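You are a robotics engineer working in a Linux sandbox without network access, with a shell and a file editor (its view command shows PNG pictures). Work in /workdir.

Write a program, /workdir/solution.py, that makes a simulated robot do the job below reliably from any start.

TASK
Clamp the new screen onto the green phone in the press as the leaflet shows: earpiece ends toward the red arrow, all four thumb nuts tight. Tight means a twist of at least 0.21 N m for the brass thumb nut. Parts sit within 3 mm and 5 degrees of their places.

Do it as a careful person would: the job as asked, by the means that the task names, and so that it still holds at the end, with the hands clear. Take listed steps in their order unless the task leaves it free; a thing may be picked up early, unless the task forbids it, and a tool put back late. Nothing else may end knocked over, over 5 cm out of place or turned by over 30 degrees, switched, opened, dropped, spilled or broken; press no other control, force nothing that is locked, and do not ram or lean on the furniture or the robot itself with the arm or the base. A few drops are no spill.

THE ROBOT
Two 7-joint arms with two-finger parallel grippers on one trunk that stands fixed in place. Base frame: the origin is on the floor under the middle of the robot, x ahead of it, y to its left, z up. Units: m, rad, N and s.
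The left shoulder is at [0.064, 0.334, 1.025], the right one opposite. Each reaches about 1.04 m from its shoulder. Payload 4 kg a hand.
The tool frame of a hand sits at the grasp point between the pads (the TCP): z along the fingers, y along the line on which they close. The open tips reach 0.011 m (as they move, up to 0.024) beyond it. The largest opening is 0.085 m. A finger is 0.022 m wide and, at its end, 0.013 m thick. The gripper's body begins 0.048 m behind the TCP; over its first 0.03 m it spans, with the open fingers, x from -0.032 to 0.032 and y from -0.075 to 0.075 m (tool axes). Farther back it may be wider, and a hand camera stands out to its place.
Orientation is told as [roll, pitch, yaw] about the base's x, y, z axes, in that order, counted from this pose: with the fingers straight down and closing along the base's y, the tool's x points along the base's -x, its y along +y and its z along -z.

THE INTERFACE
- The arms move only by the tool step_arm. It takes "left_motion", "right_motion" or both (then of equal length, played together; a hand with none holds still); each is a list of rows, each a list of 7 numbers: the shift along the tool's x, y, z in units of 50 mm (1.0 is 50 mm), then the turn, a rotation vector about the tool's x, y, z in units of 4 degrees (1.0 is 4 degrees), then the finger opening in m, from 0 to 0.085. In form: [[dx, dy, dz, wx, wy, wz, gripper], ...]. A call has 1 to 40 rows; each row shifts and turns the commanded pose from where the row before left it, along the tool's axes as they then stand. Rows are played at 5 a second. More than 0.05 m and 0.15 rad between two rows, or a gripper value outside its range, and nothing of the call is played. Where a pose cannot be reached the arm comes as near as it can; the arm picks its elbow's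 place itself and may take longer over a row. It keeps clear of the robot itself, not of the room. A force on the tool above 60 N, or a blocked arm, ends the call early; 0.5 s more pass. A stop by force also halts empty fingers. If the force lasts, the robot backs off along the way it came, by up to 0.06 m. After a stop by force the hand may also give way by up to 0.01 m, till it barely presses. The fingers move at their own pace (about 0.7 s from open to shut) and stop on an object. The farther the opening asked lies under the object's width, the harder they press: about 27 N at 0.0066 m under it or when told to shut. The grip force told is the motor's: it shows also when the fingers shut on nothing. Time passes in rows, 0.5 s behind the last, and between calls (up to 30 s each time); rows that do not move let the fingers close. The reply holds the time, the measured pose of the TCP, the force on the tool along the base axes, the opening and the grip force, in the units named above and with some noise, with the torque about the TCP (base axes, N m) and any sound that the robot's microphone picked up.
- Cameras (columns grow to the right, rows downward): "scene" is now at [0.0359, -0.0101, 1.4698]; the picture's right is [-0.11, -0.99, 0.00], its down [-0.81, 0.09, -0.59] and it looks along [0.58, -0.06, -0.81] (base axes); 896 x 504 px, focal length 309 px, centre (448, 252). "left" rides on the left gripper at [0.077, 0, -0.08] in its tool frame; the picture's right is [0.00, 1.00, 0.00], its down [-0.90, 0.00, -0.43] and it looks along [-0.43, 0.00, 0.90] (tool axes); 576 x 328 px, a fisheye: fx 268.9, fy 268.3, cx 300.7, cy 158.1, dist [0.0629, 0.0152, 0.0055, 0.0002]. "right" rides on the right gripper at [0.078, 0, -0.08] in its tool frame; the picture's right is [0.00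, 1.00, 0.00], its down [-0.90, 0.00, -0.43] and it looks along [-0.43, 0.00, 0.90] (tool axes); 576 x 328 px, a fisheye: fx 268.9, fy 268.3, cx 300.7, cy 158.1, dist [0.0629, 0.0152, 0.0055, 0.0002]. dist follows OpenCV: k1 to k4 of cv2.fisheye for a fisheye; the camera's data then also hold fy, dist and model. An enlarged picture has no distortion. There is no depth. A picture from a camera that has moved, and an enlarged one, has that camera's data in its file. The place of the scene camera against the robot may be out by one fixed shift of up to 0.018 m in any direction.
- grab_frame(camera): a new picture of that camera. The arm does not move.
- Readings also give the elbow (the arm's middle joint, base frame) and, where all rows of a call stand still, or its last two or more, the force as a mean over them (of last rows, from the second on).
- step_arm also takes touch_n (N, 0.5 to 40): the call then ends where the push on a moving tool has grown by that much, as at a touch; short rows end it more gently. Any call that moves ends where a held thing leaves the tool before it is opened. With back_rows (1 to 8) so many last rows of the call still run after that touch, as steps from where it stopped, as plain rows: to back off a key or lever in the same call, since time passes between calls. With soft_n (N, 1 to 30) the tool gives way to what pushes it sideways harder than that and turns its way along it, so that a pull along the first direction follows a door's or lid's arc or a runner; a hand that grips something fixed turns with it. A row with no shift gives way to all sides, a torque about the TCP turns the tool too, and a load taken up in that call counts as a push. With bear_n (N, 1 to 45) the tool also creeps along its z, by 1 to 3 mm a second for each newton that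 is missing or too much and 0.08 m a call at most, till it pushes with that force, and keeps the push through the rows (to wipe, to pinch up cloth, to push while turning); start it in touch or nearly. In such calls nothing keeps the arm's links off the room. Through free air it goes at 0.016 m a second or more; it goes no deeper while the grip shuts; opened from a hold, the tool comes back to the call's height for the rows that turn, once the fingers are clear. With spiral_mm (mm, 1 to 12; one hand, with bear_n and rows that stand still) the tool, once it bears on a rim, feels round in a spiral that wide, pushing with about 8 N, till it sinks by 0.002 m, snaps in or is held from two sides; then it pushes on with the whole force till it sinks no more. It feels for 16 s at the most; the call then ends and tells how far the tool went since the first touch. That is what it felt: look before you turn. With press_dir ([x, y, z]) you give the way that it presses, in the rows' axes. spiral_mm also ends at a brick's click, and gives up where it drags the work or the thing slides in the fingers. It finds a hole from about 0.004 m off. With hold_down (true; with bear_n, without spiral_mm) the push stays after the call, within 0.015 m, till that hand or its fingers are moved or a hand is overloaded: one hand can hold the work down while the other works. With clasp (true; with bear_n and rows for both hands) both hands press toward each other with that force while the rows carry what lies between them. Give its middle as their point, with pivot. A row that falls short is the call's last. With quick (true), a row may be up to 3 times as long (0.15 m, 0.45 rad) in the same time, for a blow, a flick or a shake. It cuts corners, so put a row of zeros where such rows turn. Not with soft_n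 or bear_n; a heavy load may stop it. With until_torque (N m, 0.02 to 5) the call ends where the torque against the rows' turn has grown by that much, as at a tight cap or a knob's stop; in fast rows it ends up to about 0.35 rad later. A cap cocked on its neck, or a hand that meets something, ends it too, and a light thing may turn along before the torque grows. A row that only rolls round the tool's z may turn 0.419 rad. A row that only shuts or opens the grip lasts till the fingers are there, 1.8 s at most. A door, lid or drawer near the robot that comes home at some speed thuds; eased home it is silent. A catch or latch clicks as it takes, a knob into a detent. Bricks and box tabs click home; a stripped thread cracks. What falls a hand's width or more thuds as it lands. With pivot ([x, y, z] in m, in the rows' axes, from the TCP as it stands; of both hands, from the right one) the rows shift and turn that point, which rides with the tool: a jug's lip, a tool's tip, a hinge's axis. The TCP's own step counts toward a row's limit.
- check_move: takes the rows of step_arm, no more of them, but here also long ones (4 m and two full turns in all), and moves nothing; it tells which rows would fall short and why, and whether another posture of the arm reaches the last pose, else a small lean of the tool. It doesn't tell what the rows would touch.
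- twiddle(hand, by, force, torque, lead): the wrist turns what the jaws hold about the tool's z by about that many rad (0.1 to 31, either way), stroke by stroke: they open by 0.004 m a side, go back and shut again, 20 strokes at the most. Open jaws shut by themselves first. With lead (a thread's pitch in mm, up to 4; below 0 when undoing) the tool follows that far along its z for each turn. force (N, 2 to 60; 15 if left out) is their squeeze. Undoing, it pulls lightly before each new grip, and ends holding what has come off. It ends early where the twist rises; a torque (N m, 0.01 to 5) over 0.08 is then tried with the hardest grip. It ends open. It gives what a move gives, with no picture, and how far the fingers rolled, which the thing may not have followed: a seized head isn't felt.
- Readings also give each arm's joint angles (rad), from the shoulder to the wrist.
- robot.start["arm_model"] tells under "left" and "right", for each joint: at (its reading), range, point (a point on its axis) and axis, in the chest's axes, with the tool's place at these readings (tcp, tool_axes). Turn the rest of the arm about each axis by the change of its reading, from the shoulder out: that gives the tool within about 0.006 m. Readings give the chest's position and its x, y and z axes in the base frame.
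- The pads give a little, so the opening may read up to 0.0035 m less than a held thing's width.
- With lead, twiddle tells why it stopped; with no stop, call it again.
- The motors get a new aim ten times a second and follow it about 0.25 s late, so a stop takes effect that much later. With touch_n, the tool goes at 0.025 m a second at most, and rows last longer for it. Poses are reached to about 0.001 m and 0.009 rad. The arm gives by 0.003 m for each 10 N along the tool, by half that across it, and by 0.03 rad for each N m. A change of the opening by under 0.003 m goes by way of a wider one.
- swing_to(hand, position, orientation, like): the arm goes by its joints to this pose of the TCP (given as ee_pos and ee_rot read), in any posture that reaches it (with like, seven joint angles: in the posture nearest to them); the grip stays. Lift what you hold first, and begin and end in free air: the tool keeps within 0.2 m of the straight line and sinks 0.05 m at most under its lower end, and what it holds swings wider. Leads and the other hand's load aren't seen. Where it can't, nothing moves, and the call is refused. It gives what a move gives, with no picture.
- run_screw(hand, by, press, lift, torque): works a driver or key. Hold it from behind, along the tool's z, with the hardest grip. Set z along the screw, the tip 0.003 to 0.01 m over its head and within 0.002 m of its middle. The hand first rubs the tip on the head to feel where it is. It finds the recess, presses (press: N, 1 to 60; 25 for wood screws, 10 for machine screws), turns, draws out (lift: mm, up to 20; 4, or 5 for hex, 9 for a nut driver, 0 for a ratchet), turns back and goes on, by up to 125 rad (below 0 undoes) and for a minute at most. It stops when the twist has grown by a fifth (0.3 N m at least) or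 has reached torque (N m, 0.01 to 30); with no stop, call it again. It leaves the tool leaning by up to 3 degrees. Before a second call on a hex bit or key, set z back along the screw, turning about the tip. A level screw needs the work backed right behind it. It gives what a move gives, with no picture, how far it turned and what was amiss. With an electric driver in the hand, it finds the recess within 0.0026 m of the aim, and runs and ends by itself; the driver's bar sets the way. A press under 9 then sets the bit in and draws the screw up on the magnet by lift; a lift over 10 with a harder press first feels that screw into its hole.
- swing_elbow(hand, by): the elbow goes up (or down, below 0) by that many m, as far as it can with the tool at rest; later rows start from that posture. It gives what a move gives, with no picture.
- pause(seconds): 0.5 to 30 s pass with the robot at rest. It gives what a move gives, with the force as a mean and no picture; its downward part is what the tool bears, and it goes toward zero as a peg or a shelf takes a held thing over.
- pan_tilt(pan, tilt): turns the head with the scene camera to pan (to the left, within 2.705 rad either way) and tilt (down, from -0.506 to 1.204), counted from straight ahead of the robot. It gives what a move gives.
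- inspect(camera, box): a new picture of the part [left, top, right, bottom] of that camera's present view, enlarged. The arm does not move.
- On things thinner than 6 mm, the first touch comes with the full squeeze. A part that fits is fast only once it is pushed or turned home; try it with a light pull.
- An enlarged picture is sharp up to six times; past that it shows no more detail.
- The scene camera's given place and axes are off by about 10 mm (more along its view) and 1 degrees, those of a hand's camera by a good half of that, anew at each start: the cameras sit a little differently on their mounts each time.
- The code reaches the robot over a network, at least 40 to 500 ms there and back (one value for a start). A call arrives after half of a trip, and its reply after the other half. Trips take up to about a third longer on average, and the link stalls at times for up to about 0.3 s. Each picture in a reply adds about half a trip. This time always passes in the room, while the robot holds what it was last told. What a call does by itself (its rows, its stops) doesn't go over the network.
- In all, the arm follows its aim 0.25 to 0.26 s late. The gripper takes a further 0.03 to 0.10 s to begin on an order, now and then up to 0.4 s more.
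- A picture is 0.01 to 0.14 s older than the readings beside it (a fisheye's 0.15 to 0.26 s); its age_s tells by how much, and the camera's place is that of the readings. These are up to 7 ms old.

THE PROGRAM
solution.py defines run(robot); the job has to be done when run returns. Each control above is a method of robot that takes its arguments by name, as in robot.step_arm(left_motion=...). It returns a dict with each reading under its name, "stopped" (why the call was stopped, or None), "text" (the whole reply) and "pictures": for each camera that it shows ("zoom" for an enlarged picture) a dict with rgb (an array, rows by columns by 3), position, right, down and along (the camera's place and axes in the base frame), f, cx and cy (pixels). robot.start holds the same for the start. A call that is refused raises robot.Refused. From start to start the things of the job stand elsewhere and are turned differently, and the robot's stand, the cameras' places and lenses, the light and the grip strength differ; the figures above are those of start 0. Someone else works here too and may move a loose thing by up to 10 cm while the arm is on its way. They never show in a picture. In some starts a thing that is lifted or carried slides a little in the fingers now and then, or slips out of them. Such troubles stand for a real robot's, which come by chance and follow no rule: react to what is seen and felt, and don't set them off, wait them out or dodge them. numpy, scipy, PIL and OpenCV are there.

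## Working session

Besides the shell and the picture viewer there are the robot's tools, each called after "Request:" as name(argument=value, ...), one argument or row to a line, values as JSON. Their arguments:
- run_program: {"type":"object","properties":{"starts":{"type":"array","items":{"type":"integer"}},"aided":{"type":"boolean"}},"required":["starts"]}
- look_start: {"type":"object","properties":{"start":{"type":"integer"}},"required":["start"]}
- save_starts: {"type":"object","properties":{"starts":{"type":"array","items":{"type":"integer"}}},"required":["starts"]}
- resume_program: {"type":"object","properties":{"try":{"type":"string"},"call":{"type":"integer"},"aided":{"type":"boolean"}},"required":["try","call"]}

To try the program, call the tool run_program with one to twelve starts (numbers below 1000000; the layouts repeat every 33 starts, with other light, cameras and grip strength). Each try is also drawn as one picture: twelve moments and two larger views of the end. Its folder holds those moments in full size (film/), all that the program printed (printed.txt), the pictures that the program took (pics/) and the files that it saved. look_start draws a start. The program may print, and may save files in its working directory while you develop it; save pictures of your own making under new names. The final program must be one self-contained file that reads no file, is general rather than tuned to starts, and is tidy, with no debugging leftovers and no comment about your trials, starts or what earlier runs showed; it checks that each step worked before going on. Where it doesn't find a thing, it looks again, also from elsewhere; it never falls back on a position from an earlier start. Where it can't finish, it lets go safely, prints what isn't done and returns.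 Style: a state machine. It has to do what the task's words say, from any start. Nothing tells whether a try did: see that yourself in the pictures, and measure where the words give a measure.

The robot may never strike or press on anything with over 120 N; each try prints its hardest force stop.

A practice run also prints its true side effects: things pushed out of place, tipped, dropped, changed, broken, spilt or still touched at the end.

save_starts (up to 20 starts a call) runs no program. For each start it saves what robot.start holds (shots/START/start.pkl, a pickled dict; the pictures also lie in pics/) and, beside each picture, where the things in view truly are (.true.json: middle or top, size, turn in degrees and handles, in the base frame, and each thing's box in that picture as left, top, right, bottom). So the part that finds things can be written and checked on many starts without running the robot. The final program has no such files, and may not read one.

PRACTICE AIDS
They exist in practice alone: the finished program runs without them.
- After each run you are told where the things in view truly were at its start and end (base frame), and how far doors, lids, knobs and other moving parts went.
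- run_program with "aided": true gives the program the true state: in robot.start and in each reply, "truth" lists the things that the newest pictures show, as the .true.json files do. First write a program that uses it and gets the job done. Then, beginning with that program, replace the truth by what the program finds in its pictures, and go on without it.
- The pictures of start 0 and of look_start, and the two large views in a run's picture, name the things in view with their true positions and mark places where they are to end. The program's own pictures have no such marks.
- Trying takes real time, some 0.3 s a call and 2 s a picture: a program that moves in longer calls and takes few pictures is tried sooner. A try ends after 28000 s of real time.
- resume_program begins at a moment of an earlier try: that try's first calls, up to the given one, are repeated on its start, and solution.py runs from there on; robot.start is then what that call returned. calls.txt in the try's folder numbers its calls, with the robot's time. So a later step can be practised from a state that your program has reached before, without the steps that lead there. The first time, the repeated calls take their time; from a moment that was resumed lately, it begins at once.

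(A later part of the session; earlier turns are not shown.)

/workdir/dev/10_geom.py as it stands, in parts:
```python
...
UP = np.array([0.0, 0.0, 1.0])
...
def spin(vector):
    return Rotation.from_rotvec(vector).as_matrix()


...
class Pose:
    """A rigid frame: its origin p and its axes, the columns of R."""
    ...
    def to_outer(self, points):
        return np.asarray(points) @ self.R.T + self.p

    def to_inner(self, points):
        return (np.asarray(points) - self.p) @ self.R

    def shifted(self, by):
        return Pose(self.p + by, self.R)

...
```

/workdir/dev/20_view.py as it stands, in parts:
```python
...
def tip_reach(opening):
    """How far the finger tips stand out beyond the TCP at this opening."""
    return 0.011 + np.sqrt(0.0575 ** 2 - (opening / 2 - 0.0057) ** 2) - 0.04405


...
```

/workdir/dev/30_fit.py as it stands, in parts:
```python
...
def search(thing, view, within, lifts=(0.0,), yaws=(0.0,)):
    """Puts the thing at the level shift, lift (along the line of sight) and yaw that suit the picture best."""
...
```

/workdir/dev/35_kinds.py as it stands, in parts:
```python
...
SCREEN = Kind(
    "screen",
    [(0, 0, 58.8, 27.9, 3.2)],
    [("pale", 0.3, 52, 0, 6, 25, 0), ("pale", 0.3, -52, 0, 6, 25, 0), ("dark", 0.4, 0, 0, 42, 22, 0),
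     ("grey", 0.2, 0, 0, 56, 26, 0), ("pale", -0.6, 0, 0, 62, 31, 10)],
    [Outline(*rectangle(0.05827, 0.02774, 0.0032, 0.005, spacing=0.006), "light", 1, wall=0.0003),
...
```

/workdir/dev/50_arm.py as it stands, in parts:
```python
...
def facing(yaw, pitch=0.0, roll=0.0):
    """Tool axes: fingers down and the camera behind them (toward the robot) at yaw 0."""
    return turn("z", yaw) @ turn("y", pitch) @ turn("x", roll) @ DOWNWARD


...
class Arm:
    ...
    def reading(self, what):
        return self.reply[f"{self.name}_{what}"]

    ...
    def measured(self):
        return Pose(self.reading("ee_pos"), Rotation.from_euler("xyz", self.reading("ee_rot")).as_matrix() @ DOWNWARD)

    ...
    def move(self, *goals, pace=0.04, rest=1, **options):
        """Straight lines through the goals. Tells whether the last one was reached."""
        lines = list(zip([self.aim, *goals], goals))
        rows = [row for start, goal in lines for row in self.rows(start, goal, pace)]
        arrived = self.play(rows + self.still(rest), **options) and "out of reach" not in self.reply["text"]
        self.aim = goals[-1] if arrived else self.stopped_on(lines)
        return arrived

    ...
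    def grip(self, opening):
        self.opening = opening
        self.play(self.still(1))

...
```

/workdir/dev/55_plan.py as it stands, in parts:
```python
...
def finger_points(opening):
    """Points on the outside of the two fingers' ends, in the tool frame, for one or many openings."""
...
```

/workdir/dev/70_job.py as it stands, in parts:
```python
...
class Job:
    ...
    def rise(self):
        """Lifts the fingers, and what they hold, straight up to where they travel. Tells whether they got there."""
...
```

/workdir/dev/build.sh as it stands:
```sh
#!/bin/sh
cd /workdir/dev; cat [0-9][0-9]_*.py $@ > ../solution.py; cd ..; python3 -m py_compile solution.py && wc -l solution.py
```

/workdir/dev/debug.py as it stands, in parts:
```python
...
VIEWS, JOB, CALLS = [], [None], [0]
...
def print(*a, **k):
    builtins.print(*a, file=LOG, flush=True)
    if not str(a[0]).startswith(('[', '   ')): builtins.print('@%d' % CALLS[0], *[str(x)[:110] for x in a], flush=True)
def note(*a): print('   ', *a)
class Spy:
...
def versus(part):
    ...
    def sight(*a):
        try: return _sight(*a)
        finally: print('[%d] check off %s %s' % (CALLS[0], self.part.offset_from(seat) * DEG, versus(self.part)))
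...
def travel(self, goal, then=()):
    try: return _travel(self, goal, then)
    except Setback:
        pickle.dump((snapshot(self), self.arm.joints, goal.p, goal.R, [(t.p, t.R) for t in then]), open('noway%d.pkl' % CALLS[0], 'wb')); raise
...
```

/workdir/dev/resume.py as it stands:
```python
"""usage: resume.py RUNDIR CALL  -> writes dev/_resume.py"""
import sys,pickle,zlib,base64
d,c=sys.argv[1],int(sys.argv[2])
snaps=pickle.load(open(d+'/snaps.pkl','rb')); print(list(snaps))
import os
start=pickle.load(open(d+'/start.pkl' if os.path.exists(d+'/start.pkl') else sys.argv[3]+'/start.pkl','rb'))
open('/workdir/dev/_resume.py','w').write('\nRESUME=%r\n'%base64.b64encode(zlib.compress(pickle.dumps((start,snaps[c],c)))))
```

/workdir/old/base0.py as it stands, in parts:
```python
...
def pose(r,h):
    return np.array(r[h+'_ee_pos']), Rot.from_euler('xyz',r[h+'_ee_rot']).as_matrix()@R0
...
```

```bash
cd /workdir/dev; ./L 024_start6 0 999 200
```

```text
 yaw 0 tips z [-10.14 -0.71] hand depth -0.00036155243495394895 reach True x -0.1355546794856797
 yaw 180 tips z [-0.71 -10.14] hand depth -0.00036155243495394895 reach True x 0.1355546794856796
[64] seen m1.00 [732.5 -122.48 746.65] tilt 9.8 | true [733. -122. 747.] tilt 10 yaw -172.0
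 yaw 0 tips z [-10.23 -0.86] hand depth -0.0003628495739358417 reach True x -0.13456187564973557
 yaw 180 tips z [-0.86 -10.23] hand depth -0.0003628495739358417 reach True x 0.13456187564973546
[66] down [0. 0. 0.] [-0.6, 0.3, 0.7]
[67] grip 0.055 23.0 [-1.1, -1.2, 3.2]
[69 202s] sight_load m1.00/0.00 off [-0.97 -0.32 68.99 -0.44 0.02 -0.14] slip [-0.47 -0.06 1.51 0.12 0.29 0.04]
[71 219s] sight_load m0.98/0.00 off [-0.97 -0.34 68.8 -0.55 -0.05 -0.19] slip [-0.43 -0.07 1.64 0.06 0.39 0.11]
[71] held 0.055 m0.98 [731.53 -122.81 815.45] tilt 9.7 | true [731. -123. 815.] tilt 10 yaw -172.0
[73 235s] sight_load m0.98/0.00 off [-1. -0.31 68.77 -0.59 -0.04 -0.2] slip [-0.42 -0.07 1.66 0.07 0.44 0.13]
[73] held 0.055 m0.98 [731.5 -122.78 815.42] tilt 9.7 | true [731. -123. 815.] tilt 10 yaw -172.0
[77] back m1.00 [731.41 -121.64 747.35] tilt 9.9 | true [732. -121. 747.] tilt 10 yaw -172.0
 yaw 0 tips z [-6.45 -0.75] hand depth 0.006246003714855397 reach True x -0.13468917870035552
 yaw 180 tips z [-0.75 -6.45] hand depth 0.006246003714855397 reach True x 0.1346891787003554
[80] seen m1.00 [732.08 -121.4 747.02] tilt 9.8 | true [732. -121. 747.] tilt 10 yaw -172.0
 yaw 0 tips z [-6.13 -0.46] hand depth 0.006235788558484279 reach True x -0.13397337326996608
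 yaw 180 tips z [-0.46 -6.13] hand depth 0.006235788558484279 reach True x 0.13397337326996597
[82] down [0. 0. 0.] [0.5, 0.3, -0.8]
[83] grip 0.0558 29.1 [0.0, -0.7, 3.8]
[85 261s] sight_load m0.94/0.00 off [-0.57 -0.97 69.6 0.46 -0.18 0.25] slip [-1.56 0.16 1.11 -0.15 -0.38 -0.4]
[87 277s] sight_load m0.96/0.00 off [-0.54 -0.96 69.59 0.43 -0.29 0.19] slip [-1.53 0.18 1.17 -0.25 -0.35 -0.34]
[87] held 0.0558 m0.96 [731.53 -122.37 816.62] tilt 9.5 | true [732. -122. 817.] tilt 10 yaw -172.0
[89 294s] sight_load m0.96/0.00 off [-0.53 -0.95 69.57 0.39 -0.31 0.15] slip [-1.51 0.17 1.19 -0.27 -0.32 -0.29]
[89] held 0.0558 m0.96 [731.54 -122.36 816.59] tilt 9.5 | true [732. -122. 817.] tilt 10 yaw -172.0
[93] back m1.00 [730.65 -121.46 746.88] tilt 10.0 | true [731. -122. 747.] tilt 10 yaw -172.0
```

```bash
cd /workdir/dev; cat > x_drag.py <<'E'

def drag(job, part, shift, force, yaw, share, where=(0, 0), opening=0.025, pace=0.003):
    arm = job.arm; job.part = part
    lean = spin(share * np.cross(UP, part.pose.R[:, 2]))
    R = lean @ facing(yaw)
    def at():
        c = part.pose.to_outer([*where, part.kind.height])
        tool = Pose(c - tip_reach(opening) * R[:, 2], R)
        d = part.pose.to_inner(tool.to_outer(finger_points(opening)))[:, 2].min() - part.kind.height
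        return tool.shifted(-d * UP)
    arm.grip(opening); job.travel(at().shifted(0.06 * UP), then=[at()])
    job.sight(part.pose); before = part.pose; print('[%d] seen' % CALLS[0], versus(part))
    start = at()
    arm.move(start.shifted(0.008 * UP), start.shifted(-0.005 * UP), pace=0.004, touch_n=2)
    note('touch at', (arm.aim.p - start.p) * 1e3)
    arm.move(arm.aim, arm.aim, arm.aim, arm.aim.shifted(shift), pace=pace, rest=3, bear_n=force, press_dir=(arm.aim.R.T @ -UP).tolist())
    arm.aim = arm.aim.shifted((arm.measured.p[2] - arm.aim.p[2]) * UP)
    note('force', arm.reading('ft_force'), (arm.measured.p - start.p) * 1e3)
    job.rise()
    try: job.sight(before.shifted(0.5 * np.array(shift)), [before, before.shifted(shift)])
    finally: print('[%d] dragged' % CALLS[0], shift, force, yaw, share, (part.pose.p - before.p) * 1e3, versus(part))

def experiment(job):
    part = [t for t in job.bench.loose if t.kind is SCREEN][0]
    drag(job, part, (0, 0.008, 0), 4, 90, 0.0)
    drag(job, part, (0, 0.008, 0), 4, 90, 1.0)
    drag(job, part, (0, 0.008, 0), 4, 180, 0.0, opening=0.004)
    drag(job, part, (0, 0.008, 0), 10, 90, 0.0)
E
python3 resume.py ../runs/022_start11 64; ./build.sh debug.py _resume.py x_drag.py
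```

```text
[27, 44, 64]
1778 solution.py
```

Request:
resume_program(
  try="022_start11",
  call=64,
  aided=true,
)

```text
start 11: the program ran to its end; ended at 261 s after 28 calls; force stops 0; side effects: none; picture: runs/025_start11/film.png
truly, at the start (base frame, m): orange rubber pad middle [0.454, 0.011, 0.75], turned -166.0 degrees; screenless green phone middle [0.579, 0.165, 0.744], turned 90.0 degrees; white-edged new screen middle [0.564, -0.059, 0.75], turned -90.0 degrees; orange rubber pad middle [0.64, 0.032, 0.752], turned -117.0 degrees; clear press plate middle [0.484, -0.335, 0.757], turned -1.0 degrees; brass thumb nut middle [0.698, -0.392, 0.747], turned 168.0 degrees; brass thumb nut middle [0.382, -0.245, 0.747], turned -73.0 degrees; brass thumb nut middle [0.614, -0.272, 0.747], turned -135.0 degrees; brass thumb nut middle [0.416, -0.194, 0.747], turned -119.0 degrees; travel charger middle [0.569, 0.244, 0.748], turned -96.0 degrees; flip phone middle [0.45, 0.245, 0.748], turned -86.0 degrees; earphones middle [0.665, 0.245, 0.748], turned -87.0 degrees
truly, at the end (base frame, m): orange rubber pad middle [0.53, -0.165, 0.754], turned -90.0 degrees; screenless green phone middle [0.531, -0.164, 0.761], turned -90.0 degrees; white-edged new screen middle [0.566, -0.055, 0.752], turned -90.0 degrees; orange rubber pad middle [0.64, 0.032, 0.752], turned -117.0 degrees; clear press plate middle [0.484, -0.335, 0.757], turned -1.0 degrees; brass thumb nut middle [0.698, -0.392, 0.747], turned 168.0 degrees; brass thumb nut middle [0.382, -0.245, 0.747], turned -73.0 degrees; brass thumb nut middle [0.614, -0.272, 0.747], turned -135.0 degrees; brass thumb nut middle [0.416, -0.194, 0.747], turned -119.0 degrees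; travel charger middle [0.569, 0.244, 0.748], turned -96.0 degrees; earphones middle [0.665, 0.245, 0.748], turned -87.0 degrees; flip phone middle [0.45, 0.245, 0.748], turned -86.0 degrees; leaflet middle [0.868, -0.207, 0.873], turned -95.0 degrees; mailer right front ear middle [0.411, 0.43, 0.741], turned to -0.0 degrees (shut 90.0, open 0.0); mailer right inner wall middle [0.495, 0.359, 0.741], turned to 0.0 degrees (shut 90.0, open 0.0); mailer right wall top middle [0.495, 0.39, 0.741], turned to 0.0 degrees (shut 90.0, open 0.0)
truly, parts that move: mailer right front ear turns from 90 (shut) to 0 (open) degrees: -0 at the start, -0 to -0 on the way, -0 at the end; mailer right inner wall turns from 90 (shut) to 0 (open) degrees: 0 at the start, 0 to 0 on the way, 0 at the end; mailer right wall top turns from 90 (shut) to 0 (open) degrees: 0 at the start, 0 to 0 on the way, 0 at the end; mailer right outer wall turns from 90 (shut) to 0 (open) degrees: -0 at the start, -0 to -0 on the way, -0 at the end; mailer front wall turns from 90 (shut) to 0 (open) degrees: 0 at the start, 0 to 0 on the way, 0 at the end; mailer right back ear turns from 90 (shut) to 0 (open) degrees: 0 at the start, 0 to 0 on the way, 0 at the end
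```

```bash
cd /workdir/dev; ./L 025_start11 0 999 200
```

```text
[67] seen m1.00 [564.56 -58.5 750.96] tilt 19.5 | true [564. -59. 750.] tilt 19 yaw -90.0
 touch at [0. 0. -3.46]
 force [0.7, -2.1, 4.3] [1.44 6.24 -4.16]
[71] dragged (0, 0.008, 0) 4 90 0.0 [-0.06 0.15 -0.34] m1.00 [564.5 -58.36 750.62] tilt 19.7 | true [564. -58. 750.] tilt 20 yaw -90.0
[74] seen m1.00 [564.67 -58.54 750.82] tilt 19.7 | true [564. -58. 750.] tilt 20 yaw -90.0
 touch at [0. 0. -0.2]
 force [0.1, -4.5, 3.4] [1.1 6.24 -0.7]
[78] dragged (0, 0.008, 0) 4 90 1.0 [0.61 0.64 0.45] m0.99 [565.28 -57.91 751.27] tilt 19.9 | true [565. -58. 751.] tilt 20 yaw -89.0
[81] seen m1.00 [565.42 -57.75 751.55] tilt 20.0 | true [565. -58. 751.] tilt 20 yaw -89.0
 touch at [0. 0. -4.38]
 force [-0.4, -2.6, 4.5] [0.38 6.69 -4.08]
[85] dragged (0, 0.008, 0) 4 180 0.0 [-0.13 0.25 0.68] m1.00 [565.29 -57.5 752.23] tilt 20.1 | true [565. -57. 751.] tilt 20 yaw -89.0
[88] seen m0.98 [565.49 -57.47 751.19] tilt 20.1 | true [565. -57. 751.] tilt 20 yaw -89.0
 touch at [0. 0. -3.57]
 force [-0.6, -5.2, 10.1] [2.91 5.72 -2.57]
[92] dragged (0, 0.008, 0) 10 90 0.0 [0.82 2.27 3.45] m1.00 [566.31 -55.2 754.64] tilt 20.0 | true [566. -55. 752.] tilt 20 yaw -90.0
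```

```bash
cd /workdir/dev; python3 - <<'E'
import re,glob,collections,numpy as np
D=collections.defaultdict(list)
for f in glob.glob('/workdir/runs/02[12]_*/log.txt'):
    kind=None
    for l in open(f):
        m=re.search(r'choose (\w+)',l)
        if m and l.startswith('['): kind=m.group(1)
        m=re.search(r'(approach|sight_load|check|twiddle|turn_nut).*?m(\d\.\d\d)',l)
        if m: D[kind,m.group(1)].append((float(m.group(2)),f.split('/')[3][4:]+l.split()[0]))
for k in sorted(D): print(k,len(D[k]),sorted(D[k])[:5])
E
```

```text
('nut', 'approach') 10 [(0.87, 'start2[189'), (0.9, 'start13[281'), (0.9, 'start2[219'), (0.92, 'start2[157'), (0.93, 'start13[309')]
('nut', 'check') 1 [(0.98, 'start2[243]')]
('nut', 'sight_load') 38 [(0.89, 'start2[162'), (0.89, 'start2[251'), (0.91, 'start13[286'), (0.91, 'start2[194'), (0.94, 'start2[132')]
('nut', 'turn_nut') 16 [(0.97, 'start13[354'), (0.97, 'start2[152'), (0.98, 'start13[338'), (0.98, 'start2[275'), (0.98, 'start2[284')]
('nut', 'twiddle') 32 [(0.97, 'start13[330'), (0.98, 'start13[241'), (0.98, 'start13[244'), (0.98, 'start13[333'), (0.98, 'start13[336')]
('pad', 'approach') 31 [(0.9, 'start1[110'), (0.94, 'start8[30'), (1.0, 'start0[118'), (1.0, 'start0[135'), (1.0, 'start0[152')]
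('pad', 'check') 25 [(0.88, 'start0[46]'), (0.9, 'start2[44]'), (0.9, 'start8[44]'), (0.91, 'start0[46]'), (0.92, 'start11[44]')]
('pad', 'sight_load') 111 [(0.75, 'start18[41'), (0.76, 'start10[58'), (0.78, 'start18[41'), (0.78, 'start6[41'), (0.8, 'start13[56')]
('phone', 'approach') 27 [(0.98, 'start10[81'), (0.99, 'start0[49'), (0.99, 'start18[122'), (0.99, 'start18[96'), (0.99, 'start5[47')]
('phone', 'check') 18 [(0.98, 'start0[63]'), (0.99, 'start18[52]'), (0.99, 'start7[42]'), (1.0, 'start10[42]'), (1.0, 'start10[95]')]
('phone', 'sight_load') 65 [(0.95, 'start1[71'), (0.95, 'start2[58'), (0.95, 'start7[35'), (0.95, 'start7[37'), (0.95, 'start7[77')]
('plate', 'approach') 17 [(0.91, 'start18[226'), (0.92, 'start5[143'), (0.93, 'start3[108'), (0.93, 'start5[233'), (0.93, 'start5[278')]
('plate', 'check') 10 [(0.78, 'start2[122]'), (0.82, 'start13[202]'), (0.86, 'start18[244]'), (0.88, 'start0[186]'), (0.88, 'start10[194]')]
('plate', 'sight_load') 147 [(0.54, 'start13[170'), (0.55, 'start13[166'), (0.55, 'start2[115'), (0.56, 'start2[111'), (0.56, 'start2[113')]
('screen', 'approach') 28 [(0.98, 'start6[64'), (0.99, 'start0[81'), (0.99, 'start7[85'), (1.0, 'start0[66'), (1.0, 'start0[89')]
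('screen', 'check') 24 [(0.43, 'start6[69]'), (0.44, 'start6[84]'), (0.57, 'start6[99]'), (0.98, 'start13[101]'), (0.99, 'start0[86]')]
('screen', 'sight_load') 57 [(0.91, 'start5[73'), (0.91, 'start7[104'), (0.91, 'start7[90'), (0.92, 'start1[94'), (0.92, 'start7[94')]
```

```bash
cd /workdir/runs; sed -n 170,176p 022_start18/calls.txt | cut -c1-420; grep -il refus */calls.txt; grep -hi refus 02*/calls.txt | cut -c1-400 | head; grep -B3 -A3 "no clear" 021_start2/log.txt | cut -c1-200
```

```text
170 568.0 s step_arm
171 568.4 s inspect
172 570.4 s swing_to
173 572.6 s swing_to
174 577.3 s step_arm
175 578.6 s step_arm
176 582.5 s step_arm
[218 946s] turn_nut m1.00 [ 537.18 -262.6   786.11] tilt 0.5 | true [ 536. -263.  787.] tilt 0 yaw 19.0
[218 946s] choose nut r c4.5 y-60 p-18 r0.0 x-0 z6.8 o40 goal [ 360.   -215.    739.95]
[219 949s] approach m0.90 [ 567.83 -485.8   747.41] tilt 0.5 | true [ 568. -485.  747.] tilt 0 yaw 90.0 r c4.5 y-60 p-18 r0.0 x-0 z6.8 o40 goal [ 360.   -215.    739.95]
approach: no clear way
[226 961s] survey ['nut']
[226 961s] choose nut r c4.5 y-60 p-18 r0.0 x-0 z6.8 o40 goal [ 360.   -215.    739.95]
[229 973s] approach m1.00 [ 567.53 -484.96  748.44] tilt 0.5 | true [ 568. -485.  747.] tilt 0 yaw 90.0 r c1.0 y-60 p-18 r0.0 x-0 z6.8 o40 goal [ 360.   -215.    739.95]
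--
[291 1270s] twiddle 4.7 tq 0.28 -> 0.28 rolled 0.192 | m1.00 [ 424.1  -263.14  786.78] tilt 0.3 | true [ 424. -263.  787.] tilt 0 yaw 112.0 press m0.56
[293 1273s] turn_nut m1.00 [ 422.79 -263.1   786.48] tilt 0.3 | true [ 424. -263.  787.] tilt 0 yaw 91.0
[293 1273s] choose nut r c0.0 y-165 p0 r0.0 x0 z3.4 o40 goal [ 424.22 -167.21  788.55]
revisit: no clear way
[301 1285s] survey []
[301 1285s] choose nut r c0.0 y-165 p0 r0.0 x0 z3.4 o40 goal [ 424.22 -167.21  788.55]
    STOP twiddle the twist at the wrist rose to the torque asked for
```

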